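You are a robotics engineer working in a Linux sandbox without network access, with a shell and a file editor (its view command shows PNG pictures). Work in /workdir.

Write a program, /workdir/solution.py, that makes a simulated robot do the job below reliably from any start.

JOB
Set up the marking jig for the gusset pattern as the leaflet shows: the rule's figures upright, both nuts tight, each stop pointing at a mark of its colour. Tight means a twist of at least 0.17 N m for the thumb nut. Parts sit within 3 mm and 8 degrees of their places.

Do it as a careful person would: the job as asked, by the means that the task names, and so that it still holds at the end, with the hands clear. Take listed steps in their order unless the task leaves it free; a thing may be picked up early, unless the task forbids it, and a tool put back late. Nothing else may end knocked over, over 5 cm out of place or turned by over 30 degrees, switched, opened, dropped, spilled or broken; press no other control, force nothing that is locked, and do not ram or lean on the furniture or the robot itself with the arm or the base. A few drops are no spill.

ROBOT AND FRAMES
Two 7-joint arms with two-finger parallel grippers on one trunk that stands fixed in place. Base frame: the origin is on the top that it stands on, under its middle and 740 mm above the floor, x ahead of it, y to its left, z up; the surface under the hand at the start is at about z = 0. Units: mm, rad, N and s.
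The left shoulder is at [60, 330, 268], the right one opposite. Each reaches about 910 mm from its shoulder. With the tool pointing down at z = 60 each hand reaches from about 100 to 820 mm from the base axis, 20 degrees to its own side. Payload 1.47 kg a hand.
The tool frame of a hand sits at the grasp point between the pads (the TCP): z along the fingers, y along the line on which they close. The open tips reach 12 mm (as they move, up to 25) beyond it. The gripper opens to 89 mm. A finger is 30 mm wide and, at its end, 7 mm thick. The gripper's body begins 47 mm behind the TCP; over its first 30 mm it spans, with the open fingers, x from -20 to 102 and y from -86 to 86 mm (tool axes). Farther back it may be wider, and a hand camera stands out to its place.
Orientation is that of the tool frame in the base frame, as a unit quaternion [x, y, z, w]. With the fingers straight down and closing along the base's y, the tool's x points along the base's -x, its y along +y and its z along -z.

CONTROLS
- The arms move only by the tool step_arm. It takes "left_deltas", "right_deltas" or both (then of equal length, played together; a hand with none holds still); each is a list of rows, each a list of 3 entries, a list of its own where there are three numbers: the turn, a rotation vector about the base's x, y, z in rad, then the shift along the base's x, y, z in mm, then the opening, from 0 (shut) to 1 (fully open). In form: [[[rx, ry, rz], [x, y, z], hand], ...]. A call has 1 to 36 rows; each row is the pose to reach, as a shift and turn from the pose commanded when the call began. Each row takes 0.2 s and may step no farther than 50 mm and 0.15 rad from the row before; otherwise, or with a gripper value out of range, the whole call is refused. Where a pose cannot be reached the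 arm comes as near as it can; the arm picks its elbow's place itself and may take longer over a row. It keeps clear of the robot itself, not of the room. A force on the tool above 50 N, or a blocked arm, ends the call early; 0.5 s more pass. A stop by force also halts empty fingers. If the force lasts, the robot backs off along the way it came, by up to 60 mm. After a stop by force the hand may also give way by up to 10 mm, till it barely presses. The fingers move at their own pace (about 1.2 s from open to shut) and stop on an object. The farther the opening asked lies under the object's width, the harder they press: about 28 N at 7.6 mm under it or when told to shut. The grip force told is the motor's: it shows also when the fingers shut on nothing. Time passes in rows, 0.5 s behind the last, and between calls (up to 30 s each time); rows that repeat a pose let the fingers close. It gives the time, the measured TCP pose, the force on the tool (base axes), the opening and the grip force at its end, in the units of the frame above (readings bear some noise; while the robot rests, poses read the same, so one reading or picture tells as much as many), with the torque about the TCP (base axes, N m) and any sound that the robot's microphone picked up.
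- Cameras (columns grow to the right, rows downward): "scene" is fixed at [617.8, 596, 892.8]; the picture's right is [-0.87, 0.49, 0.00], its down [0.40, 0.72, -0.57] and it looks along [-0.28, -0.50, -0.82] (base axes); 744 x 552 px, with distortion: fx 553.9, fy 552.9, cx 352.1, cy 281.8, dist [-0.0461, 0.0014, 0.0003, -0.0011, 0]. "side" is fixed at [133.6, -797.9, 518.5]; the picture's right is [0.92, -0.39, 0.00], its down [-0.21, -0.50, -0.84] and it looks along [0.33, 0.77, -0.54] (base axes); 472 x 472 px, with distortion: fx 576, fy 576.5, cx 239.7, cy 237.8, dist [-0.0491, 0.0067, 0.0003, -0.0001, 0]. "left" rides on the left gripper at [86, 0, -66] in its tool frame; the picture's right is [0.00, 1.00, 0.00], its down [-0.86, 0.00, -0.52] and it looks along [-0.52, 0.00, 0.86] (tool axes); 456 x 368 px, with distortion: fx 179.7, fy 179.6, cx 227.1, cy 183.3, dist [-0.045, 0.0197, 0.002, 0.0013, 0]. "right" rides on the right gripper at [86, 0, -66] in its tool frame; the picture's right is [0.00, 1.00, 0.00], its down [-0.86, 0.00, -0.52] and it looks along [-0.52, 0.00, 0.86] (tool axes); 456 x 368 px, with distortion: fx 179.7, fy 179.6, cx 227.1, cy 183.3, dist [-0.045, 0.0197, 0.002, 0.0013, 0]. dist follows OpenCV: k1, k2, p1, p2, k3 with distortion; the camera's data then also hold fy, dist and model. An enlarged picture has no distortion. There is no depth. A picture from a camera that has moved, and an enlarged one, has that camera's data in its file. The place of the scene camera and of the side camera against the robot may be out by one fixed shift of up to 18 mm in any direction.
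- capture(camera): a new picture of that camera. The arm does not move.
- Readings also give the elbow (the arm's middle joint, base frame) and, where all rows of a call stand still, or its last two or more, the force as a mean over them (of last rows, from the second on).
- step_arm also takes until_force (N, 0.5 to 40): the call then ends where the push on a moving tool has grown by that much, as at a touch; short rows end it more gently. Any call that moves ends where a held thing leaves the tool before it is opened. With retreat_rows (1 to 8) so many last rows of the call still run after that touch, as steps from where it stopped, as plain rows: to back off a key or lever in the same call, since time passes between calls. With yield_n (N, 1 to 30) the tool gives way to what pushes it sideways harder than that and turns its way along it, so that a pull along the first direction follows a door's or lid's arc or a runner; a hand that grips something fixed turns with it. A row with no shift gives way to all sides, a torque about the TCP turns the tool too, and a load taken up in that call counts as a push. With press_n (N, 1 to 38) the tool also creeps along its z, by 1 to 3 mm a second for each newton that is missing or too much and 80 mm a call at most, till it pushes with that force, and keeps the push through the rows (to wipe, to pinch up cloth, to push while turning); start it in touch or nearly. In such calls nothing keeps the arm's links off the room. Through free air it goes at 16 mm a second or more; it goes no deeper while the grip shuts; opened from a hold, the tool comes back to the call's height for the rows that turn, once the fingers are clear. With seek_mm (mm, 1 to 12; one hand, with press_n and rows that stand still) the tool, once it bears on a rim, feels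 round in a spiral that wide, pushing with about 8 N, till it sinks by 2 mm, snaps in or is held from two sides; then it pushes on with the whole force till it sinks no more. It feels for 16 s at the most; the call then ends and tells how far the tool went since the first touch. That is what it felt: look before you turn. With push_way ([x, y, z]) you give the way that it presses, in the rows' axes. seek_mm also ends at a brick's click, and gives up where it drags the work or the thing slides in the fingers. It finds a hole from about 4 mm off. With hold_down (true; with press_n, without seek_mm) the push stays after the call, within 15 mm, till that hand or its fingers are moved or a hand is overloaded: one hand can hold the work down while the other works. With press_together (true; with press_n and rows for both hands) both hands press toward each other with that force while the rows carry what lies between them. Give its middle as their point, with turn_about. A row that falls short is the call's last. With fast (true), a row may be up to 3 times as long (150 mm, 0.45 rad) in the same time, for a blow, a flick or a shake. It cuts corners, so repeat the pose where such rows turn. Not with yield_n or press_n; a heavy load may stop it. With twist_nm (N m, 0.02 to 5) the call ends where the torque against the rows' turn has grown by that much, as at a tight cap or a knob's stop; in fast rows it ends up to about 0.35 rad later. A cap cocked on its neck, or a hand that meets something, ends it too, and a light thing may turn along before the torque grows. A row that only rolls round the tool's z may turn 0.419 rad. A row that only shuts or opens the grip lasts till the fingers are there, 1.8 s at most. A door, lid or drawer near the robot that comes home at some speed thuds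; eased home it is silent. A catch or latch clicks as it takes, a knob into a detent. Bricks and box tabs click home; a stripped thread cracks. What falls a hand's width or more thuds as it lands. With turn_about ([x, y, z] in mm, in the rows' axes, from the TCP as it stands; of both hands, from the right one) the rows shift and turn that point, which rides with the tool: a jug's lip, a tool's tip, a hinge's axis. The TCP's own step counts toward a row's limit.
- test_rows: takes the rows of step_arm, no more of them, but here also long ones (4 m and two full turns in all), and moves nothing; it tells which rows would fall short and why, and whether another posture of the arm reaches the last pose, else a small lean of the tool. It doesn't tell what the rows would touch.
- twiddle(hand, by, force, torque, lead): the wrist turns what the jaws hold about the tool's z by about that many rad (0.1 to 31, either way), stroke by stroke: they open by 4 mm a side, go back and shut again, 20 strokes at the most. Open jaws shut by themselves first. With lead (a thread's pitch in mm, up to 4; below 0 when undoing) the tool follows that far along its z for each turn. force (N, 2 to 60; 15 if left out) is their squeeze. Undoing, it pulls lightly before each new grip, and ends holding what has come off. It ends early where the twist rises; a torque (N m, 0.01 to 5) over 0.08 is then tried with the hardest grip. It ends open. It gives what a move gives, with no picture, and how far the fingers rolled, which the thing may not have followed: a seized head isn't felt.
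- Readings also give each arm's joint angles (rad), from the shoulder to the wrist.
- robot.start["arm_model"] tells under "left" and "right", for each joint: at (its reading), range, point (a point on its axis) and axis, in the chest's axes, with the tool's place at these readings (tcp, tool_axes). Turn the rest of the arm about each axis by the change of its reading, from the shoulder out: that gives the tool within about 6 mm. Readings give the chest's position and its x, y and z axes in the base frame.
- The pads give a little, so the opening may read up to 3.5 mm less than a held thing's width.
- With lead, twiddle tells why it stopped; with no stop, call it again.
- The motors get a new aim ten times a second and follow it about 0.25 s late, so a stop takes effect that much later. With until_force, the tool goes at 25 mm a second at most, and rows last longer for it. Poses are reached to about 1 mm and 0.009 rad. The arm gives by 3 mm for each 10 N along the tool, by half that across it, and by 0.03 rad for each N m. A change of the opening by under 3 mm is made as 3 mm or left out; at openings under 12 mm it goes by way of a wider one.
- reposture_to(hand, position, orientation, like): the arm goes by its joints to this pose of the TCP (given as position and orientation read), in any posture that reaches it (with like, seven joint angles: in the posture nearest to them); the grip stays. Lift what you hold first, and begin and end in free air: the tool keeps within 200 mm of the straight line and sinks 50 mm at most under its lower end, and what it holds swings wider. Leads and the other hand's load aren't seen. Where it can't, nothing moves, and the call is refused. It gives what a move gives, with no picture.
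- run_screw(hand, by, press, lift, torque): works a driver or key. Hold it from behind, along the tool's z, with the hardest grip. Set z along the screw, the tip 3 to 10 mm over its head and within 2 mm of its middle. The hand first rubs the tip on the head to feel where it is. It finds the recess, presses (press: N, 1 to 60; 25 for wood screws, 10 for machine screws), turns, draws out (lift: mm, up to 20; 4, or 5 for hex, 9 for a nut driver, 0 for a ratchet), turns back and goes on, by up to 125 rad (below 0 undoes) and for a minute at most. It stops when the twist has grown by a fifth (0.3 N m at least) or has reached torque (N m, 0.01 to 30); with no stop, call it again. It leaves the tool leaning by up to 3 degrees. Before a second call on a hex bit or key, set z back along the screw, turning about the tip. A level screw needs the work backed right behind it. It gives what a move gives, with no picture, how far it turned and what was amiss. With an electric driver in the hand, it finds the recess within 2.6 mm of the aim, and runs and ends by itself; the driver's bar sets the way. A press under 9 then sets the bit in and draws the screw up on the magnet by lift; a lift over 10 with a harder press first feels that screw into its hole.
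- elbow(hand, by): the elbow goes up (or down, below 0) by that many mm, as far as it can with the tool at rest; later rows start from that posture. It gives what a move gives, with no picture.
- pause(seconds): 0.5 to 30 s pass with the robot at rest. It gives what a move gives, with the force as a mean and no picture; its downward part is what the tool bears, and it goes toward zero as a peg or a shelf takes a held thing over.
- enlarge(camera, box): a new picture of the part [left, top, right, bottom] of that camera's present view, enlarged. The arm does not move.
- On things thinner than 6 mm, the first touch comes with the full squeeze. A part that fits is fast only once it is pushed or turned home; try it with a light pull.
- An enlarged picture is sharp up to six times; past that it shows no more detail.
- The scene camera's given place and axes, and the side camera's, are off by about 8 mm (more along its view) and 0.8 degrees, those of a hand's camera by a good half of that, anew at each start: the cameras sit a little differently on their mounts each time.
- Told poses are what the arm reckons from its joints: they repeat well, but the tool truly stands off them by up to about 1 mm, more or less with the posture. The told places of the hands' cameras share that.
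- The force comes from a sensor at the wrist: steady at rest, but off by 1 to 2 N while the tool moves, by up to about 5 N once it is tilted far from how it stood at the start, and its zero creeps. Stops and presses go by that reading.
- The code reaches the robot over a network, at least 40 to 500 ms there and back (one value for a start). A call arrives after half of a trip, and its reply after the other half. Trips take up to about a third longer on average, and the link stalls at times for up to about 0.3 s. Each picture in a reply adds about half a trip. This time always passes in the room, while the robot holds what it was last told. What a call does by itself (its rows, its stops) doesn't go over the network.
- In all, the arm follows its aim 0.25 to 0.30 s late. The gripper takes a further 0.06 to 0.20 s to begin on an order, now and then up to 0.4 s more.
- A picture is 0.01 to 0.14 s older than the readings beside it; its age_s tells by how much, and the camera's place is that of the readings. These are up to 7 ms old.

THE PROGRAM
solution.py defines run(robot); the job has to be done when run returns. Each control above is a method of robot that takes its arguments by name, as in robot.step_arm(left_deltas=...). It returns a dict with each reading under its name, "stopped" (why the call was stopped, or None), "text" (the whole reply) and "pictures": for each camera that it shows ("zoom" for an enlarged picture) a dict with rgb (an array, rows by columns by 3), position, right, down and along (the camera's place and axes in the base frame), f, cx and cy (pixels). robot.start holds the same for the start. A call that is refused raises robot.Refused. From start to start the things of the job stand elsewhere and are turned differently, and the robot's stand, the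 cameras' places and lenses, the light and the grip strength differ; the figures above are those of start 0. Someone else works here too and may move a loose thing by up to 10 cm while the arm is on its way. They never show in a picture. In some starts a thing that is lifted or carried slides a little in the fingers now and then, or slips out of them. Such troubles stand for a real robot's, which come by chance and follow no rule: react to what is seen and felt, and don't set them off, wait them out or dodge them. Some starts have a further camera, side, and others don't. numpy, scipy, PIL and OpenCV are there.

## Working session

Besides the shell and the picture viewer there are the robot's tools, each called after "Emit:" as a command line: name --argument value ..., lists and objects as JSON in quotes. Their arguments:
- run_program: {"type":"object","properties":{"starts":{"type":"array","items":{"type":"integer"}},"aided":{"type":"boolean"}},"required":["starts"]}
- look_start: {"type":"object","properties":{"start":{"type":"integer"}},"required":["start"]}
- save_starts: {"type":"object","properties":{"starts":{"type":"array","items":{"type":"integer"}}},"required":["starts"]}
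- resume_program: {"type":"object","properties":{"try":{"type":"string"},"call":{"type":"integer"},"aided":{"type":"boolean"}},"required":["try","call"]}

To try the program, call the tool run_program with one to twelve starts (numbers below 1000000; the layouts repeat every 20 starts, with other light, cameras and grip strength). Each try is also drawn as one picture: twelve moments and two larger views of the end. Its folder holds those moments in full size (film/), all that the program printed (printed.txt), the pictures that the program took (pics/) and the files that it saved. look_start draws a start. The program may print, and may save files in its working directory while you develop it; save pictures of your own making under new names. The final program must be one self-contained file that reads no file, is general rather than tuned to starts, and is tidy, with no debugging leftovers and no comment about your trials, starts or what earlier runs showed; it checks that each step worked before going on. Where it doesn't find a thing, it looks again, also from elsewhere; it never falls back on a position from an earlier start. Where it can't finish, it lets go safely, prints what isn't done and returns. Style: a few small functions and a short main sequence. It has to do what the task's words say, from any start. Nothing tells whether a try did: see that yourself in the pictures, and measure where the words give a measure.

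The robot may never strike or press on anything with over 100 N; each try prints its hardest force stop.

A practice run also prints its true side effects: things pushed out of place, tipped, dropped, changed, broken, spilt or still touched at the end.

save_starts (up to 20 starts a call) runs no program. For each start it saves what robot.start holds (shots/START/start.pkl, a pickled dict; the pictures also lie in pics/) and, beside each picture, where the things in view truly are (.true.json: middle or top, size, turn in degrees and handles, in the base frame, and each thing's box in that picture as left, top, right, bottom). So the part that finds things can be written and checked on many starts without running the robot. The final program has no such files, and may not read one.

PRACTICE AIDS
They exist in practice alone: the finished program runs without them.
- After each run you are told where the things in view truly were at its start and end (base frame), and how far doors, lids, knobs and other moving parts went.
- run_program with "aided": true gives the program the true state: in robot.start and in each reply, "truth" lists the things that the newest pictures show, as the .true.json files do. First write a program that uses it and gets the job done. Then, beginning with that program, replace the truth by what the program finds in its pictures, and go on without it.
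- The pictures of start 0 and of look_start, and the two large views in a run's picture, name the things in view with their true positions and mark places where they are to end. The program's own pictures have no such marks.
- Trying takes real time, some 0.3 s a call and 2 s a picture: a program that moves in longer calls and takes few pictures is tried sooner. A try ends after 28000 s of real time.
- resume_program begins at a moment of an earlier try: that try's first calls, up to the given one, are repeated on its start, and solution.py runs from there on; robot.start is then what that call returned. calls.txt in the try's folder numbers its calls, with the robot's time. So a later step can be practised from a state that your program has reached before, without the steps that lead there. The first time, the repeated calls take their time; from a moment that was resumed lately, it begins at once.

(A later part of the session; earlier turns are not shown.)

Emit:
run_program --starts '[120,121,122,123,124,125,126,127,128,129,130,131]' --aided false

```text
start 120: the program ran to its end; ended at 1415 s after 777 calls; force stops 0; side effects: none; picture: runs/033_start120/film.png
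truly, at the start (base frame, mm): marking jig middle [400.0, 20.0, 18.0], turned -90.0 degrees; gusset pattern middle [425.0, 448.0, 22.0], turned -9.0 degrees; inch rule middle [414.0, 371.0, 23.0], turned -9.0 degrees; end fence middle [385.0, 315.0, 24.0], turned -99.0 degrees; short pencil middle [296.0, 328.0, 61.0], turned -99.0 degrees; try square middle [253.0, -263.0, 17.0], turned -127.0 degrees; brass weight middle [250.0, -348.0, 25.0], turned -103.0 degrees; brass weight middle [347.0, -285.0, 25.0], turned -66.0 degrees; red notch stop middle [413.0, -289.0, 25.0], turned -93.0 degrees; yellow notch stop middle [519.0, -257.0, 23.0], turned -72.0 degrees; red notch stop middle [514.0, -400.0, 21.0], turned 177.0 degrees; blue notch stop middle [416.0, -239.0, 25.0], turned -93.0 degrees; red notch stop middle [489.0, -293.0, 25.0], turned -93.0 degrees; yellow notch stop middle [441.0, -369.0, 15.0], turned 145.0 degrees; blue notch stop middle [524.0, -343.0, 23.0], turned 143.0 degrees; thumb nut middle [474.0, 301.0, 20.0], turned -99.0 degrees
truly, at the end (base frame, mm): marking jig middle [400.0, 20.0, 18.0], turned -90.0 degrees; gusset pattern middle [376.0, 21.0, 21.0], turned -90.0 degrees; inch rule middle [423.0, 20.0, 22.0], turned -90.0 degrees; end fence middle [360.0, 185.0, 23.0], turned 90.0 degrees; short pencil middle [355.0, -152.0, 60.0], turned -176.0 degrees; try square middle [380.0, -19.0, 32.0], turned -90.0 degrees; brass weight middle [373.0, -88.0, 40.0], turned 16.0 degrees; brass weight middle [373.0, 105.0, 40.0], turned 160.0 degrees; red notch stop middle [447.0, 147.0, 24.0], turned -90.0 degrees; yellow notch stop middle [447.0, 122.0, 24.0], turned -90.0 degrees; red notch stop middle [447.0, -5.0, 24.0], turned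 -90.0 degrees; blue notch stop middle [447.0, 21.0, 24.0], turned -90.0 degrees; red notch stop middle [447.0, 71.0, 24.0], turned -90.0 degrees; yellow notch stop middle [448.0, -56.0, 24.0], turned -90.0 degrees; blue notch stop middle [448.0, -106.0, 24.0], turned -90.0 degrees; thumb nut middle [423.0, -148.0, 30.0], turned 159.0 degrees
The jig is set up.

start 121: the program ran to its end; ended at 1465 s after 777 calls; force stops 0; side effects: none; picture: runs/033_start121/film.png
truly, at the start (base frame, mm): marking jig middle [336.0, 23.0, 18.0], turned 23.0 degrees; gusset pattern middle [409.0, 445.0, 22.0], turned -5.0 degrees; inch rule middle [402.0, 367.0, 23.0], turned -5.0 degrees; end fence middle [378.0, 309.0, 24.0], turned -95.0 degrees; short pencil middle [288.0, 316.0, 61.0], turned -95.0 degrees; try square middle [239.0, -220.0, 17.0], turned -123.0 degrees; brass weight middle [212.0, -345.0, 25.0], turned -108.0 degrees; brass weight middle [321.0, -311.0, 25.0], turned -49.0 degrees; red notch stop middle [382.0, -304.0, 25.0], turned -108.0 degrees; yellow notch stop middle [545.0, -203.0, 16.0], turned 175.0 degrees; red notch stop middle [424.0, -423.0, 25.0], turned -108.0 degrees; blue notch stop middle [441.0, -251.0, 23.0], turned -23.0 degrees; red notch stop middle [601.0, -337.0, 8.0], turned -66.0 degrees; yellow notch stop middle [394.0, -390.0, 23.0], turned -34.0 degrees; blue notch stop middle [440.0, -375.0, 25.0], turned -108.0 degrees; thumb nut middle [483.0, 298.0, 15.0], turned 41.0 degrees
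truly, at the end (base frame, mm): marking jig middle [336.0, 24.0, 18.0], turned 23.0 degrees; gusset pattern middle [344.0, 3.0, 21.0], turned 23.0 degrees; inch rule middle [327.0, 44.0, 22.0], turned 23.0 degrees; end fence middle [200.0, -79.0, 23.0], turned 23.0 degrees; short pencil middle [512.0, 50.0, 60.0], turned 126.0 degrees; try square middle [379.0, 19.0, 32.0], turned 24.0 degrees; brass weight middle [269.0, -35.0, 40.0], turned 49.0 degrees; brass weight middle [446.0, 42.0, 40.0], turned 94.0 degrees; red notch stop middle [270.0, 47.0, 24.0], turned 23.0 degrees; yellow notch stop middle [387.0, 98.0, 24.0], turned 23.0 degrees; red notch stop middle [200.0, 17.0, 24.0], turned 23.0 degrees; blue notch stop middle [317.0, 67.0, 24.0], turned 23.0 degrees; red notch stop middle [340.0, 78.0, 24.0], turned 23.0 degrees; yellow notch stop middle [224.0, 27.0, 24.0], turned 23.0 degrees; blue notch stop middle [433.0, 118.0, 24.0], turned 23.0 degrees; thumb nut middle [172.0, -22.0, 30.0], turned -96.0 degrees
The jig is set up.

start 122: the program ran to its end; ended at 1591 s after 904 calls; force stops 0; side effects: none; picture: runs/033_start122/film.png
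truly, at the start (base frame, mm): marking jig middle [332.0, 148.0, 18.0], turned 155.0 degrees; gusset pattern middle [364.0, 541.0, 22.0], turned -9.0 degrees; inch rule middle [352.0, 464.0, 23.0], turned -9.0 degrees; end fence middle [275.0, 395.0, 21.0], turned 81.0 degrees; short pencil middle [234.0, 422.0, 61.0], turned -99.0 degrees; try square middle [226.0, -222.0, 17.0], turned -81.0 degrees; brass weight middle [236.0, -322.0, 25.0], turned -81.0 degrees; brass weight middle [316.0, -269.0, 25.0], turned 74.0 degrees; red notch stop middle [326.0, -213.0, 23.0], turned -74.0 degrees; yellow notch stop middle [437.0, -89.0, 16.0], turned -148.0 degrees; red notch stop middle [445.0, -318.0, 23.0], turned 54.0 degrees; blue notch stop middle [362.0, -160.0, 25.0], turned -81.0 degrees; red notch stop middle [546.0, -150.0, 16.0], turned 104.0 degrees; yellow notch stop middle [378.0, -259.0, 25.0], turned -81.0 degrees; blue notch stop middle [453.0, -247.0, 25.0], turned -81.0 degrees; thumb nut middle [383.0, 355.0, 12.0], turned 171.0 degrees
truly, at the end (base frame, mm): marking jig middle [332.0, 148.0, 18.0], turned 155.0 degrees; gusset pattern middle [342.0, 169.0, 21.0], turned 155.0 degrees; inch rule middle [322.0, 127.0, 22.0], turned 155.0 degrees; end fence middle [498.0, 114.0, 23.0], turned 154.0 degrees; short pencil middle [195.0, 262.0, 60.0], turned -98.0 degrees; try square middle [306.0, 182.0, 32.0], turned 155.0 degrees; brass weight middle [247.0, 218.0, 40.0], turned -120.0 degrees; brass weight middle [421.0, 136.0, 40.0], turned 154.0 degrees; red notch stop middle [426.0, 51.0, 24.0], turned 155.0 degrees; yellow notch stop middle [243.0, 137.0, 24.0], turned 155.0 degrees; red notch stop middle [289.0, 116.0, 24.0], turned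 155.0 degrees; blue notch stop middle [312.0, 105.0, 24.0], turned 155.0 degrees; red notch stop middle [358.0, 83.0, 24.0], turned 155.0 degrees; yellow notch stop middle [404.0, 62.0, 24.0], turned 155.0 degrees; blue notch stop middle [197.0, 159.0, 24.0], turned 155.0 degrees; thumb nut middle [170.0, 199.0, 30.0], turned 57.0 degrees
The jig is set up.

start 123: the program ran to its end; ended at 2689 s after 1140 calls; force stops 0; side effects: none; picture: runs/033_start123/film.png
truly, at the start (base frame, mm): marking jig middle [363.0, 258.0, 18.0], turned 2.0 degrees; gusset pattern middle [337.0, 600.0, 22.0], turned 0.0 degrees; inch rule middle [336.0, 522.0, 23.0], turned 0.0 degrees; end fence middle [316.0, 462.0, 24.0], turned -90.0 degrees; short pencil middle [226.0, 462.0, 61.0], turned -90.0 degrees; try square middle [248.0, -90.0, 17.0], turned 0.0 degrees; brass weight middle [418.0, -167.0, 25.0], turned 116.0 degrees; brass weight middle [325.0, -177.0, 25.0], turned 9.0 degrees; red notch stop middle [337.0, -51.0, 23.0], turned 180.0 degrees; yellow notch stop middle [429.0, 12.0, 23.0], turned -162.0 degrees; red notch stop middle [529.0, -209.0, 8.0], turned 6.0 degrees; blue notch stop middle [349.0, -16.0, 15.0], turned 4.0 degrees; red notch stop middle [424.0, -35.0, 15.0], turned -15.0 degrees; yellow notch stop middle [402.0, -109.0, 25.0], turned -80.0 degrees; blue notch stop middle [564.0, -78.0, 8.0], turned 67.0 degrees; thumb nut middle [406.0, 461.0, 20.0], turned -90.0 degrees
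truly, at the end (base frame, mm): marking jig middle [363.0, 258.0, 18.0], turned 3.0 degrees; gusset pattern middle [364.0, 235.0, 21.0], turned 3.0 degrees; inch rule middle [362.0, 281.0, 22.0], turned 3.0 degrees; end fence middle [200.0, 211.0, 23.0], turned -177.0 degrees; short pencil middle [537.0, 221.0, 60.0], turned -106.0 degrees; try square middle [404.0, 240.0, 32.0], turned 2.0 degrees; brass weight middle [279.0, 228.0, 40.0], turned 62.0 degrees; brass weight middle [473.0, 235.0, 40.0], turned -19.0 degrees; red notch stop middle [234.0, 300.0, 24.0], turned 3.0 degrees; yellow notch stop middle [260.0, 301.0, 24.0], turned 3.0 degrees; red notch stop middle [310.0, 304.0, 24.0], turned 3.0 degrees; blue notch stop middle [361.0, 306.0, 24.0], turned 2.0 degrees; red notch stop middle [387.0, 307.0, 24.0], turned 2.0 degrees; yellow notch stop middle [437.0, 309.0, 24.0], turned 3.0 degrees; blue notch stop middle [488.0, 312.0, 24.0], turned 3.0 degrees; thumb nut middle [194.0, 274.0, 30.0], turned 158.0 degrees
Trying again: the nut does not lie as expected.
Trying again: the fence did not come up.
The jig is set up.

start 124: the program ran to its end; ended at 2036 s after 1001 calls; force stops 0; side effects: none; picture: runs/033_start124/film.png
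truly, at the start (base frame, mm): marking jig middle [316.0, 20.0, 18.0], turned -96.0 degrees; gusset pattern middle [332.0, 435.0, 22.0], turned 5.0 degrees; inch rule middle [339.0, 357.0, 23.0], turned 5.0 degrees; end fence middle [267.0, 291.0, 18.0], turned 172.0 degrees; short pencil middle [235.0, 287.0, 61.0], turned -85.0 degrees; try square middle [220.0, -309.0, 17.0], turned -146.0 degrees; brass weight middle [275.0, -422.0, 25.0], turned 52.0 degrees; brass weight middle [378.0, -401.0, 25.0], turned -107.0 degrees; red notch stop middle [323.0, -305.0, 23.0], turned -102.0 degrees; yellow notch stop middle [445.0, -234.0, 25.0], turned -81.0 degrees; red notch stop middle [442.0, -443.0, 16.0], turned 73.0 degrees; blue notch stop middle [370.0, -246.0, 25.0], turned -81.0 degrees; red notch stop middle [486.0, -297.0, 23.0], turned -80.0 degrees; yellow notch stop middle [443.0, -359.0, 23.0], turned 143.0 degrees; blue notch stop middle [547.0, -367.0, 16.0], turned 139.0 degrees; thumb nut middle [414.0, 304.0, 20.0], turned -85.0 degrees
truly, at the end (base frame, mm): marking jig middle [316.0, 20.0, 18.0], turned -96.0 degrees; gusset pattern middle [293.0, 22.0, 21.0], turned -96.0 degrees; inch rule middle [339.0, 18.0, 22.0], turned -96.0 degrees; end fence middle [291.0, 188.0, 23.0], turned 84.0 degrees; short pencil middle [255.0, -147.0, 60.0], turned 147.0 degrees; try square middle [292.0, -16.0, 32.0], turned -95.0 degrees; brass weight middle [278.0, -85.0, 40.0], turned 101.0 degrees; brass weight middle [298.0, 108.0, 40.0], turned -112.0 degrees; red notch stop middle [368.0, 66.0, 24.0], turned -96.0 degrees; yellow notch stop middle [355.0, -60.0, 24.0], turned -95.0 degrees; red notch stop middle [361.0, -10.0, 24.0], turned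 -95.0 degrees; blue notch stop middle [351.0, -110.0, 24.0], turned -95.0 degrees; red notch stop middle [375.0, 142.0, 24.0], turned -95.0 degrees; yellow notch stop middle [372.0, 117.0, 24.0], turned -96.0 degrees; blue notch stop middle [363.0, 16.0, 24.0], turned -96.0 degrees; thumb nut middle [322.0, -149.0, 30.0], turned 89.0 degrees
Trying again: the try square does not lie as expected.
The jig is set up.

start 125: the program ran to its end; ended at 2024 s after 1049 calls; force stops 0; side effects: none; picture: runs/033_start125/film.png
truly, at the start (base frame, mm): marking jig middle [400.0, 20.0, 18.0], turned -90.0 degrees; gusset pattern middle [372.0, 435.0, 22.0], turned -3.0 degrees; inch rule middle [369.0, 358.0, 23.0], turned -3.0 degrees; end fence middle [346.0, 298.0, 24.0], turned -93.0 degrees; short pencil middle [256.0, 302.0, 61.0], turned -93.0 degrees; try square middle [314.0, -347.0, 17.0], turned 14.0 degrees; brass weight middle [215.0, -308.0, 25.0], turned 50.0 degrees; brass weight middle [348.0, -411.0, 25.0], turned 86.0 degrees; red notch stop middle [392.0, -318.0, 25.0], turned -79.0 degrees; yellow notch stop middle [486.0, -245.0, 21.0], turned 11.0 degrees; red notch stop middle [442.0, -403.0, 15.0], turned -170.0 degrees; blue notch stop middle [410.0, -245.0, 23.0], turned -45.0 degrees; red notch stop middle [433.0, -282.0, 23.0], turned -85.0 degrees; yellow notch stop middle [401.0, -367.0, 25.0], turned -79.0 degrees; blue notch stop middle [550.0, -377.0, 16.0], turned 34.0 degrees; thumb nut middle [429.0, 309.0, 15.0], turned 73.0 degrees
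truly, at the end (base frame, mm): marking jig middle [400.0, 20.0, 18.0], turned -90.0 degrees; gusset pattern middle [377.0, 20.0, 21.0], turned -90.0 degrees; inch rule middle [423.0, 20.0, 22.0], turned -90.0 degrees; end fence middle [359.0, 185.0, 23.0], turned -90.0 degrees; short pencil middle [355.0, -152.0, 60.0], turned -159.0 degrees; try square middle [380.0, -19.0, 32.0], turned -90.0 degrees; brass weight middle [373.0, 105.0, 40.0], turned 159.0 degrees; brass weight middle [371.0, -87.0, 40.0], turned -139.0 degrees; red notch stop middle [448.0, 71.0, 24.0], turned -90.0 degrees; yellow notch stop middle [448.0, -56.0, 24.0], turned -90.0 degrees; red notch stop middle [448.0, -5.0, 24.0], turned -91.0 degrees; blue notch stop middle [447.0, 21.0, 24.0], turned -90.0 degrees; red notch stop middle [447.0, 147.0, 24.0], turned -90.0 degrees; yellow notch stop middle [447.0, 122.0, 24.0], turned -91.0 degrees; blue notch stop middle [448.0, -107.0, 24.0], turned -91.0 degrees; thumb nut middle [423.0, 188.0, 30.0], turned -41.0 degrees
Looking again: the jig was not found.
Looking again: the jig was not found.
Looking again: the jig was not found.
The jig is set up.

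start 126: the program ran to its end; ended at 1385 s after 735 calls; force stops 0; side effects: none; picture: runs/033_start126/film.png
truly, at the start (base frame, mm): marking jig middle [328.0, 36.0, 18.0], turned -157.0 degrees; gusset pattern middle [363.0, 421.0, 22.0], turned 10.0 degrees; inch rule middle [377.0, 344.0, 23.0], turned 10.0 degrees; end fence middle [232.0, 240.0, 19.0], turned -39.0 degrees; short pencil middle [280.0, 265.0, 61.0], turned -80.0 degrees; try square middle [223.0, -244.0, 17.0], turned -95.0 degrees; brass weight middle [314.0, -257.0, 25.0], turned 26.0 degrees; brass weight middle [255.0, -339.0, 25.0], turned -89.0 degrees; red notch stop middle [381.0, -261.0, 25.0], turned -96.0 degrees; yellow notch stop middle [457.0, -192.0, 23.0], turned 122.0 degrees; red notch stop middle [511.0, -422.0, 15.0], turned -158.0 degrees; blue notch stop middle [365.0, -184.0, 23.0], turned -105.0 degrees; red notch stop middle [488.0, -243.0, 22.0], turned 175.0 degrees; yellow notch stop middle [396.0, -335.0, 23.0], turned -174.0 degrees; blue notch stop middle [452.0, -318.0, 25.0], turned -96.0 degrees; thumb nut middle [446.0, 284.0, 15.0], turned -51.0 degrees
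truly, at the end (base frame, mm): marking jig middle [328.0, 36.0, 18.0], turned -157.0 degrees; gusset pattern middle [319.0, 57.0, 21.0], turned -157.0 degrees; inch rule middle [338.0, 15.0, 22.0], turned -157.0 degrees; end fence middle [464.0, 138.0, 23.0], turned 23.0 degrees; short pencil middle [151.0, 10.0, 60.0], turned -86.0 degrees; try square middle [286.0, 40.0, 32.0], turned -157.0 degrees; brass weight middle [396.0, 94.0, 40.0], turned 20.0 degrees; brass weight middle [218.0, 19.0, 40.0], turned 53.0 degrees; red notch stop middle [463.0, 42.0, 24.0], turned -157.0 degrees; yellow notch stop middle [440.0, 32.0, 24.0], turned -155.0 degrees; red notch stop middle [323.0, -17.0, 24.0], turned -157.0 degrees; blue notch stop middle [229.0, -58.0, 24.0], turned -157.0 degrees; red notch stop middle [394.0, 12.0, 24.0], turned -157.0 degrees; yellow notch stop middle [277.0, -37.0, 24.0], turned -157.0 degrees; blue notch stop middle [347.0, -7.0, 24.0], turned -157.0 degrees; thumb nut middle [182.0, -50.0, 30.0], turned 81.0 degrees
The jig is set up.

start 127: the program ran to its end; ended at 1860 s after 1025 calls; force stops 0; side effects: none; picture: runs/033_start127/film.png
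truly, at the start (base frame, mm): marking jig middle [329.0, -157.0, 18.0], turned 169.0 degrees; gusset pattern middle [283.0, 193.0, 22.0], turned 18.0 degrees; inch rule middle [307.0, 119.0, 23.0], turned 18.0 degrees; end fence middle [307.0, 55.0, 24.0], turned -72.0 degrees; short pencil middle [221.0, 27.0, 61.0], turned -72.0 degrees; try square middle [273.0, -485.0, 17.0], turned -137.0 degrees; brass weight middle [433.0, -573.0, 25.0], turned -50.0 degrees; brass weight middle [266.0, -597.0, 25.0], turned -25.0 degrees; red notch stop middle [408.0, -475.0, 25.0], turned -83.0 degrees; yellow notch stop middle [478.0, -341.0, 16.0], turned 113.0 degrees; red notch stop middle [533.0, -572.0, 23.0], turned 147.0 degrees; blue notch stop middle [402.0, -425.0, 25.0], turned -83.0 degrees; red notch stop middle [577.0, -500.0, 8.0], turned -165.0 degrees; yellow notch stop middle [414.0, -524.0, 25.0], turned -83.0 degrees; blue notch stop middle [489.0, -516.0, 25.0], turned -83.0 degrees; thumb nut middle [407.0, 76.0, 15.0], turned 122.0 degrees
truly, at the end (base frame, mm): marking jig middle [329.0, -157.0, 18.0], turned 169.0 degrees; gusset pattern middle [334.0, -134.0, 21.0], turned 169.0 degrees; inch rule middle [324.0, -179.0, 22.0], turned 169.0 degrees; end fence middle [499.0, -150.0, 23.0], turned -11.0 degrees; short pencil middle [169.0, -79.0, 60.0], turned 117.0 degrees; try square middle [295.0, -129.0, 32.0], turned 169.0 degrees; brass weight middle [419.0, -148.0, 40.0], turned -94.0 degrees; brass weight middle [229.0, -109.0, 40.0], turned 9.0 degrees; red notch stop middle [370.0, -214.0, 24.0], turned 169.0 degrees; yellow notch stop middle [245.0, -189.0, 24.0], turned 169.0 degrees; red notch stop middle [445.0, -228.0,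 24.0], turned 169.0 degrees; blue notch stop middle [320.0, -204.0, 24.0], turned 169.0 degrees; red notch stop middle [295.0, -199.0, 24.0], turned 169.0 degrees; yellow notch stop middle [420.0, -223.0, 24.0], turned 169.0 degrees; blue notch stop middle [196.0, -179.0, 24.0], turned 169.0 degrees; thumb nut middle [160.0, -147.0, 30.0], turned -7.0 degrees
Trying again: the yellow stop did not come up.
Trying again: the right hand was stopped on its way.
The jig is set up.

start 128: the program ran to its end; ended at 1685 s after 916 calls; force stops 0; side effects: none; picture: runs/033_start128/film.png
truly, at the start (base frame, mm): marking jig middle [329.0, 70.0, 18.0], turned -120.0 degrees; gusset pattern middle [351.0, 483.0, 22.0], turned 3.0 degrees; inch rule middle [355.0, 405.0, 23.0], turned 3.0 degrees; end fence middle [191.0, 336.0, 21.0], turned 42.0 degrees; short pencil middle [248.0, 340.0, 61.0], turned -87.0 degrees; try square middle [203.0, -227.0, 17.0], turned -96.0 degrees; brass weight middle [312.0, -346.0, 25.0], turned 63.0 degrees; brass weight middle [272.0, -245.0, 25.0], turned 10.0 degrees; red notch stop middle [345.0, -252.0, 25.0], turned -96.0 degrees; yellow notch stop middle [404.0, -216.0, 23.0], turned 13.0 degrees; red notch stop middle [411.0, -359.0, 25.0], turned -96.0 degrees; blue notch stop middle [351.0, -202.0, 25.0], turned -96.0 degrees; red notch stop middle [489.0, -285.0, 16.0], turned -6.0 degrees; yellow notch stop middle [340.0, -301.0, 25.0], turned -96.0 degrees; blue notch stop middle [393.0, -308.0, 23.0], turned 83.0 degrees; thumb nut middle [389.0, 328.0, 14.0], turned -113.0 degrees
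truly, at the end (base frame, mm): marking jig middle [329.0, 70.0, 18.0], turned -120.0 degrees; gusset pattern middle [309.0, 81.0, 21.0], turned -120.0 degrees; inch rule middle [349.0, 59.0, 22.0], turned -120.0 degrees; end fence middle [377.0, 233.0, 23.0], turned -120.0 degrees; short pencil middle [204.0, -56.0, 60.0], turned 145.0 degrees; try square middle [293.0, 49.0, 32.0], turned -120.0 degrees; brass weight middle [251.0, -9.0, 40.0], turned 113.0 degrees; brass weight middle [349.0, 157.0, 40.0], turned 153.0 degrees; red notch stop middle [434.0, 157.0, 24.0], turned -120.0 degrees; yellow notch stop middle [420.0, 134.0, 24.0], turned -120.0 degrees; red notch stop middle [395.0, 91.0, 24.0], turned -120.0 degrees; blue notch stop middle [370.0, 46.0, 24.0], turned -120.0 degrees; red notch stop middle [357.0, 25.0, 24.0], turned -120.0 degrees; yellow notch stop middle [331.0, -20.0, 24.0], turned -120.0 degrees; blue notch stop middle [306.0, -63.0, 24.0], turned -120.0 degrees; thumb nut middle [264.0, -87.0, 30.0], turned 89.0 degrees
Trying again: the rule did not come up.
The jig is set up.

start 129: the program ran to its end; ended at 2754 s after 1385 calls; force stops 0; side effects: none; picture: runs/033_start129/film.png
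truly, at the start (base frame, mm): marking jig middle [333.0, 16.0, 18.0], turned 33.0 degrees; gusset pattern middle [351.0, 446.0, 22.0], turned 13.0 degrees; inch rule middle [368.0, 370.0, 23.0], turned 13.0 degrees; end fence middle [255.0, 238.0, 15.0], turned 109.0 degrees; short pencil middle [275.0, 287.0, 61.0], turned -77.0 degrees; try square middle [244.0, -257.0, 17.0], turned -92.0 degrees; brass weight middle [333.0, -232.0, 25.0], turned -48.0 degrees; brass weight middle [374.0, -354.0, 25.0], turned -30.0 degrees; red notch stop middle [388.0, -271.0, 25.0], turned -92.0 degrees; yellow notch stop middle [546.0, -233.0, 16.0], turned 70.0 degrees; red notch stop middle [470.0, -406.0, 27.0], turned -106.0 degrees; blue notch stop middle [409.0, -196.0, 27.0], turned 177.0 degrees; red notch stop middle [464.0, -274.0, 25.0], turned -92.0 degrees; yellow notch stop middle [307.0, -298.0, 23.0], turned -163.0 degrees; blue notch stop middle [463.0, -324.0, 25.0], turned -92.0 degrees; thumb nut middle [405.0, 310.0, 14.0], turned 84.0 degrees
truly, at the end (base frame, mm): marking jig middle [333.0, 16.0, 18.0], turned 33.0 degrees; gusset pattern middle [346.0, -3.0, 21.0], turned 33.0 degrees; inch rule middle [320.0, 36.0, 22.0], turned 33.0 degrees; end fence middle [216.0, -107.0, 23.0], turned 33.0 degrees; short pencil middle [434.0, 265.0, 4.0], turned 79.0 degrees; try square middle [377.0, 20.0, 32.0], turned 33.0 degrees; brass weight middle [277.0, -53.0, 40.0], turned 18.0 degrees; brass weight middle [440.0, 52.0, 40.0], turned 20.0 degrees; red notch stop middle [328.0, 70.0, 24.0], turned 33.0 degrees; yellow notch stop middle [222.0, 1.0, 24.0], turned 33.0 degrees; red notch stop middle [265.0, 29.0, 24.0], turned 33.0 degrees;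 blue notch stop middle [414.0, 125.0, 24.0], turned 33.0 degrees; red notch stop middle [201.0, -13.0, 24.0], turned 33.0 degrees; yellow notch stop middle [372.0, 98.0, 24.0], turned 33.0 degrees; blue notch stop middle [307.0, 56.0, 24.0], turned 33.0 degrees; thumb nut middle [462.0, 127.0, 30.0], turned -40.0 degrees
Trying again: the right hand was stopped on its way.
Looking again: no grasp reaches the pencil.
Looking again: no grasp reaches the pencil.
Looking again: the pencil was not found.
Not done: no grasp reaches the pencil. Still to be fitted: pencil.

start 130: the program ran to its end; ended at 2223 s after 1051 calls; force stops 0; side effects: none; picture: runs/033_start130/film.png
truly, at the start (base frame, mm): marking jig middle [277.0, 141.0, 18.0], turned 166.0 degrees; gusset pattern middle [351.0, 637.0, 22.0], turned -1.0 degrees; inch rule middle [350.0, 559.0, 23.0], turned -1.0 degrees; end fence middle [180.0, 504.0, 21.0], turned -136.0 degrees; short pencil middle [239.0, 500.0, 61.0], turned -91.0 degrees; try square middle [216.0, -99.0, 17.0], turned -91.0 degrees; brass weight middle [204.0, -181.0, 25.0], turned -60.0 degrees; brass weight middle [364.0, -210.0, 25.0], turned -166.0 degrees; red notch stop middle [279.0, -87.0, 23.0], turned -42.0 degrees; yellow notch stop middle [465.0, -56.0, 23.0], turned -112.0 degrees; red notch stop middle [435.0, -213.0, 25.0], turned -91.0 degrees; blue notch stop middle [397.0, -36.0, 20.0], turned 131.0 degrees; red notch stop middle [412.0, -107.0, 23.0], turned 124.0 degrees; yellow notch stop middle [360.0, -162.0, 25.0], turned -91.0 degrees; blue notch stop middle [507.0, -135.0, 16.0], turned 139.0 degrees; thumb nut middle [418.0, 480.0, 14.0], turned -116.0 degrees
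truly, at the end (base frame, mm): marking jig middle [277.0, 141.0, 18.0], turned 166.0 degrees; gusset pattern middle [283.0, 163.0, 21.0], turned 166.0 degrees; inch rule middle [271.0, 119.0, 22.0], turned 166.0 degrees; end fence middle [447.0, 139.0, 23.0], turned 166.0 degrees; short pencil middle [121.0, 227.0, 60.0], turned 16.0 degrees; try square middle [245.0, 170.0, 32.0], turned 166.0 degrees; brass weight middle [180.0, 193.0, 40.0], turned -135.0 degrees; brass weight middle [366.0, 145.0, 40.0], turned 70.0 degrees; red notch stop middle [241.0, 101.0, 24.0], turned 166.0 degrees; yellow notch stop middle [192.0, 114.0, 24.0], turned 166.0 degrees; red notch stop middle [388.0, 63.0, 24.0], turned 166.0 degrees; blue notch stop middle [266.0, 95.0, 24.0], turned 166.0 degrees; red notch stop middle [315.0, 82.0, 24.0], turned 166.0 degrees; yellow notch stop middle [364.0, 70.0, 24.0], turned 166.0 degrees; blue notch stop middle [143.0, 126.0, 24.0], turned 166.0 degrees; thumb nut middle [108.0, 160.0, 30.0], turned -13.0 degrees
Trying again: the pencil does not lie as expected.
The jig is set up.

start 131: the program ran to its end; ended at 2230 s after 1136 calls; force stops 0; side effects: none; picture: runs/033_start131/film.png
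truly, at the start (base frame, mm): marking jig middle [267.0, 89.0, 18.0], turned 41.0 degrees; gusset pattern middle [352.0, 501.0, 22.0], turned -13.0 degrees; inch rule middle [334.0, 425.0, 23.0], turned -13.0 degrees; end fence middle [301.0, 371.0, 24.0], turned -103.0 degrees; short pencil middle [213.0, 392.0, 61.0], turned -103.0 degrees; try square middle [260.0, -218.0, 17.0], turned -123.0 degrees; brass weight middle [248.0, -334.0, 25.0], turned 68.0 degrees; brass weight middle [346.0, -355.0, 25.0], turned -153.0 degrees; red notch stop middle [328.0, -271.0, 23.0], turned -88.0 degrees; yellow notch stop middle [545.0, -173.0, 8.0], turned 88.0 degrees; red notch stop middle [426.0, -370.0, 23.0], turned 91.0 degrees; blue notch stop middle [414.0, -202.0, 23.0], turned 179.0 degrees; red notch stop middle [530.0, -246.0, 16.0], turned -93.0 degrees; yellow notch stop middle [374.0, -306.0, 25.0], turned -95.0 degrees; blue notch stop middle [409.0, -316.0, 15.0], turned -34.0 degrees; thumb nut middle [389.0, 351.0, 20.0], turned -103.0 degrees
truly, at the end (base frame, mm): marking jig middle [267.0, 89.0, 18.0], turned 41.0 degrees; gusset pattern middle [282.0, 72.0, 21.0], turned 41.0 degrees; inch rule middle [251.0, 106.0, 22.0], turned 41.0 degrees; end fence middle [170.0, -50.0, 23.0], turned -138.0 degrees; short pencil middle [426.0, 168.0, 60.0], turned -62.0 degrees; try square middle [308.0, 98.0, 32.0], turned 42.0 degrees; brass weight middle [220.0, 12.0, 40.0], turned 78.0 degrees; brass weight middle [366.0, 139.0, 40.0], turned 174.0 degrees; red notch stop middle [197.0, 91.0, 24.0], turned 42.0 degrees; yellow notch stop middle [292.0, 175.0, 24.0], turned 42.0 degrees; red notch stop middle [140.0, 41.0, 24.0], turned 41.0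 degrees; blue notch stop middle [235.0, 125.0, 24.0], turned 41.0 degrees; red notch stop middle [254.0, 142.0, 24.0], turned 41.0 degrees; yellow notch stop middle [159.0, 58.0, 24.0], turned 41.0 degrees; blue notch stop middle [330.0, 209.0, 24.0], turned 41.0 degrees; thumb nut middle [125.0, -4.0, 30.0], turned 152.0 degrees
The jig is set up.
```

```bash
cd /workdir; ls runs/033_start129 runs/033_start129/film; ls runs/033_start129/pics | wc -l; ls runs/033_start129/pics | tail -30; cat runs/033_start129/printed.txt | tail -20
```

```text
runs/033_start129:
calls.txt
film
film.png
pics
printed.txt
solution.py

runs/033_start129/film:
00_0s.png
01_63s.png
02_130s.png
03_241s.png
04_385s.png
05_626s.png
06_973s.png
07_1270s.png
08_1564s.png
09_1832s.png
10_2280s.png
11_2754s.png
978
970_zoom.json
970_zoom.png
973_zoom.json
973_zoom.png
974_zoom.json
974_zoom.png
975_zoom.json
975_zoom.png
978_zoom.json
978_zoom.png
979_zoom.json
979_zoom.png
980_zoom.json
980_zoom.png
984_zoom.json
984_zoom.png
985_zoom.json
985_zoom.png
986_zoom.json
986_zoom.png
987_zoom.json
987_zoom.png
996_zoom.json
996_zoom.png
997_zoom.json
997_zoom.png
998_zoom.json
998_zoom.png
999_zoom.json
999_zoom.png
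Trying again: the right hand was stopped on its way.
Looking again: no grasp reaches the pencil.
Looking again: no grasp reaches the pencil.
Looking again: the pencil was not found.
Not done: no grasp reaches the pencil. Still to be fitted: pencil.
```

View /workdir/runs/033_start129/film.png

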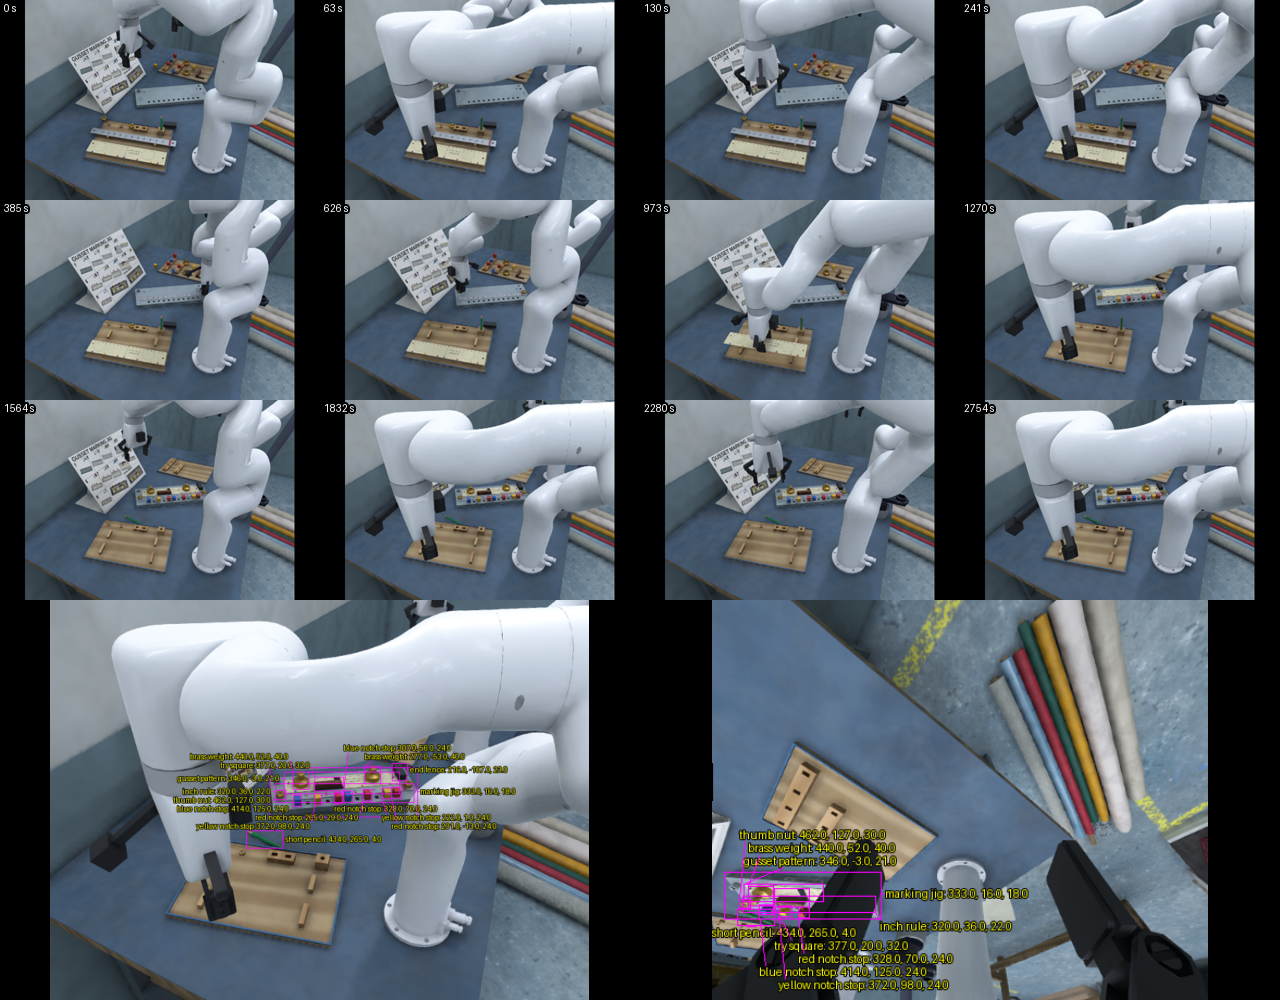

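```bash
cd /workdir; ls runs/033_start129/pics/*.png | sed 's/.*\///' | sort -n | tr '\n' ' ' | tail -c 2600; echo; awk '$1>=770 && $1<=900' runs/033_start129/calls.txt | awk '{printf "%s:%s:%s ", $1,$2,substr($4,1,4)}'; cat mont.py
```

```text
8_zoom.png 999_zoom.png 1008_zoom.png 1009_zoom.png 1012_zoom.png 1013_zoom.png 1016_zoom.png 1017_zoom.png 1021_zoom.png 1022_zoom.png 1023_zoom.png 1024_zoom.png 1033_zoom.png 1034_zoom.png 1035_zoom.png 1036_zoom.png 1046_zoom.png 1047_zoom.png 1048_zoom.png 1051_zoom.png 1052_zoom.png 1053_zoom.png 1056_zoom.png 1057_zoom.png 1058_zoom.png 1061_zoom.png 1062_zoom.png 1063_zoom.png 1064_zoom.png 1073_zoom.png 1074_zoom.png 1075_zoom.png 1076_zoom.png 1085_zoom.png 1086_zoom.png 1087_zoom.png 1090_zoom.png 1091_zoom.png 1092_zoom.png 1095_zoom.png 1096_zoom.png 1097_zoom.png 1100_zoom.png 1101_zoom.png 1102_zoom.png 1103_zoom.png 1113_zoom.png 1114_zoom.png 1115_zoom.png 1116_zoom.png 1125_zoom.png 1126_zoom.png 1127_zoom.png 1130_zoom.png 1131_zoom.png 1132_zoom.png 1135_zoom.png 1136_zoom.png 1137_zoom.png 1140_zoom.png 1141_zoom.png 1142_zoom.png 1143_zoom.png 1152_zoom.png 1153_zoom.png 1154_zoom.png 1155_zoom.png 1164_zoom.png 1165_zoom.png 1166_zoom.png 1169_zoom.png 1170_zoom.png 1171_zoom.png 1174_zoom.png 1175_zoom.png 1176_zoom.png 1181_zoom.png 1182_zoom.png 1183_zoom.png 1184_zoom.png 1193_zoom.png 1194_zoom.png 1195_zoom.png 1196_zoom.png 1205_zoom.png 1206_zoom.png 1209_zoom.png 1210_zoom.png 1213_zoom.png 1214_zoom.png 1217_zoom.png 1218_zoom.png 1219_zoom.png 1220_zoom.png 1229_zoom.png 1230_zoom.png 1231_zoom.png 1232_zoom.png 1241_zoom.png 1242_zoom.png 1243_zoom.png 1246_zoom.png 1247_zoom.png 1248_zoom.png 1252_zoom.png 1253_zoom.png 1254_zoom.png 1257_zoom.png 1258_zoom.png 1259_zoom.png 1260_zoom.png 1269_zoom.png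 1270_zoom.png 1271_zoom.png 1272_zoom.png 1281_zoom.png 1282_zoom.png 1283_zoom.png 1286_zoom.png 1287_zoom.png 1288_zoom.png 1291_zoom.png 1292_zoom.png 1293_zoom.png 1296_zoom.png 1297_zoom.png 1298_zoom.png 1299_zoom.png 1308_zoom.png 1309_zoom.png 1310_zoom.png 1311_zoom.png 1320_zoom.png 1321_zoom.png 1322_zoom.png 1325_zoom.png 1326_zoom.png 1327_zoom.png 1331_zoom.png 1332_zoom.png 1333_zoom.png 1336_zoom.png 1337_zoom.png 1338_zoom.png 1339_zoom.png 1348_zoom.png 1349_zoom.png 1350_zoom.png 1351_zoom.png 1360_zoom.png 1361_zoom.png 1364_zoom.png 1365_zoom.png 1368_zoom.png 1369_zoom.png 1373_zoom.png 1374_zoom.png 1375_zoom.png 1376_zoom.png 1385_zoom.png 1386_zoom.png 1387_zoom.png 1388_zoom.png 1397_zoom.png 1398_zoom.png 1401_zoom.png 1402_zoom.png 1405_zoom.png 1406_zoom.png 1410_zoom.png 1411_zoom.png 1412_zoom.png 1413_zoom.png 1422_zoom.png 1423_zoom.png 1424_zoom.png 1425_zoom.png 1434_zoom.png 1435_zoom.png 1436_zoom.png 1439_zoom.png 1440_zoom.png 1441_zoom.png 1444_zoom.png 1445_zoom.png 1446_zoom.png 
770:1656.2:step 771:1656.5:enla 772:1656.8:enla 773:1657.2:enla 774:1657.6:enla 775:1658.0:test 776:1661.7:step 777:1663.1:repo 778:1664.3:paus 779:1666.0:elbo 780:1667.3:paus 781:1667.5:test 782:1671.2:step 783:1671.4:enla 784:1671.8:enla 785:1672.2:enla 786:1672.6:enla 787:1673.4:test 788:1677.0:step 789:1678.8:repo 790:1680.0:paus 791:1681.7:elbo 792:1683.0:paus 793:1683.3:test 794:1690.1:step 795:1690.3:enla 796:1690.8:enla 797:1691.2:enla 798:1691.6:test 799:1696.4:step 800:1696.7:enla 801:1697.1:enla 802:1697.5:enla 803:1698.1:test 804:1702.9:step 805:1703.2:enla 806:1703.6:enla 807:1704.0:enla 808:1734.4:test 809:1738.4:step 810:1738.7:enla 811:1739.1:enla 812:1739.5:enla 813:1739.9:enla 814:1740.3:test 815:1743.9:step 816:1745.3:repo 817:1746.5:paus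 818:1748.2:elbo 819:1749.5:paus 820:1749.8:test 821:1753.4:step 822:1753.7:enla 823:1754.1:enla 824:1754.5:enla 825:1754.9:enla 826:1759.1:test 827:1762.8:step 828:1764.5:repo 829:1765.8:paus 830:1767.5:elbo 831:1768.8:paus 832:1769.0:test 833:1775.0:step 834:1775.3:enla 835:1775.7:enla 836:1776.1:test 837:1781.0:step 838:1781.2:enla 839:1781.6:enla 840:1782.1:test 841:1786.9:step 842:1787.2:enla 843:1787.6:enla 844:1790.0:test 845:1798.0:step 846:1799.6:step 847:1799.9:enla 848:1800.4:enla 849:1800.8:enla 850:1801.2:enla 851:1801.6:test 852:1808.8:step 853:1810.5:repo 854:1811.7:paus 855:1813.4:elbo 856:1814.6:paus 857:1814.9:test 858:1822.2:step 859:1822.4:enla 860:1822.8:enla 861:1823.2:enla 862:1823.6:enla 863:1824.4:test 864:1831.6:step 865:1833.4:repo 866:1834.6:paus 867:1836.3:elbo 868:1837.6:paus 869:1837.9:test 870:1843.5:step 871:1843.7:enla 872:1844.2:enla 873:1844.6:enla 874:1845.0:test 875:1849.9:step 876:1850.1:enla 877:1850.5:enla 878:1850.9:enla 879:1851.3:test 880:1856.2:step 881:1856.4:enla 882:1856.8:enla 883:1857.2:enla 884:1864.5:test 885:1869.3:step 886:1869.5:enla 887:1869.9:enla 888:1870.3:enla 889:1870.7:enla 890:1871.1:test 891:1874.8:step 892:1876.2:repo 893:1877.4:paus 894:1879.1:elbo 895:1880.4:paus 896:1880.6:test 897:1884.2:step 898:1884.5:enla 899:1884.9:enla 900:1885.3:enla import sys
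from PIL import Image, ImageDraw
def mont(files,out,cols=2,scale=1.0):
    ims=[Image.open(f).convert('RGB') for f in files]
    w=int(max(i.width for i in ims)*scale); h=int(max(i.height for i in ims)*scale)
    M=Image.new('RGB',(w*cols,h*((len(ims)+cols-1)//cols)))
    for k,(im,f) in enumerate(zip(ims,files)):
        im=im.resize((int(im.width*scale),int(im.height*scale)),Image.LANCZOS)
        ImageDraw.Draw(im).text((3,3),f.split('/')[-1],fill=(255,255,0))
        M.paste(im,(w*(k%cols),h*(k//cols)))
    M.save(out)
if __name__=='__main__':
    mont(sys.argv[4:],sys.argv[1],int(sys.argv[2]),float(sys.argv[3]))
```

```bash
cd /workdir; awk '$1>=690 && $1<=770' runs/033_start129/calls.txt | awk '{printf "%s:%s:%s ", $1,$2,substr($4,1,4)}'; cd runs/033_start129/pics; python ../../../mont.py /tmp/m.png 4 0.62 1434_zoom.png 1435_zoom.png 1436_zoom.png 1439_zoom.png 1440_zoom.png 1441_zoom.png 1444_zoom.png 1445_zoom.png 1446_zoom.png 1398_zoom.png 1402_zoom.png 1406_zoom.png
```

```text
690:1503.4:paus 691:1504.8:step 692:1507.0:step 693:1508.6:step 694:1508.9:enla 695:1511.8:test 696:1512.0:test 697:1512.3:test 698:1516.0:step 699:1516.2:enla 700:1520.4:step 701:1520.7:enla 702:1524.6:step 703:1526.2:step 704:1528.8:step 705:1529.1:test 706:1531.8:step 707:1533.1:paus 708:1534.7:step 709:1537.2:step 710:1538.8:step 711:1539.1:test 712:1544.9:step 713:1546.7:repo 714:1548.0:paus 715:1549.7:elbo 716:1551.0:paus 717:1551.2:test 718:1557.7:step 719:1557.9:enla 720:1558.3:enla 721:1558.7:test 722:1563.5:step 723:1563.8:enla 724:1564.2:enla 725:1564.7:test 726:1569.5:step 727:1569.8:enla 728:1570.2:enla 729:1572.5:test 730:1580.6:step 731:1581.8:step 732:1582.1:enla 733:1582.5:enla 734:1582.8:enla 735:1583.2:enla 736:1583.7:test 737:1590.9:step 738:1592.2:repo 739:1593.5:paus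 740:1595.1:elbo 741:1596.4:paus 742:1596.7:test 743:1603.9:step 744:1604.2:enla 745:1604.6:enla 746:1605.0:enla 747:1605.3:enla 748:1606.1:test 749:1613.3:step 750:1615.1:repo 751:1616.3:paus 752:1618.0:elbo 753:1619.3:paus 754:1619.6:test 755:1625.2:step 756:1625.5:enla 757:1625.9:enla 758:1626.3:enla 759:1626.7:test 760:1631.5:step 761:1631.8:enla 762:1632.2:enla 763:1632.6:enla 764:1633.0:test 765:1637.8:step 766:1638.1:enla 767:1638.5:enla 768:1638.9:enla 769:1651.3:test 770:1656.2:step 
```

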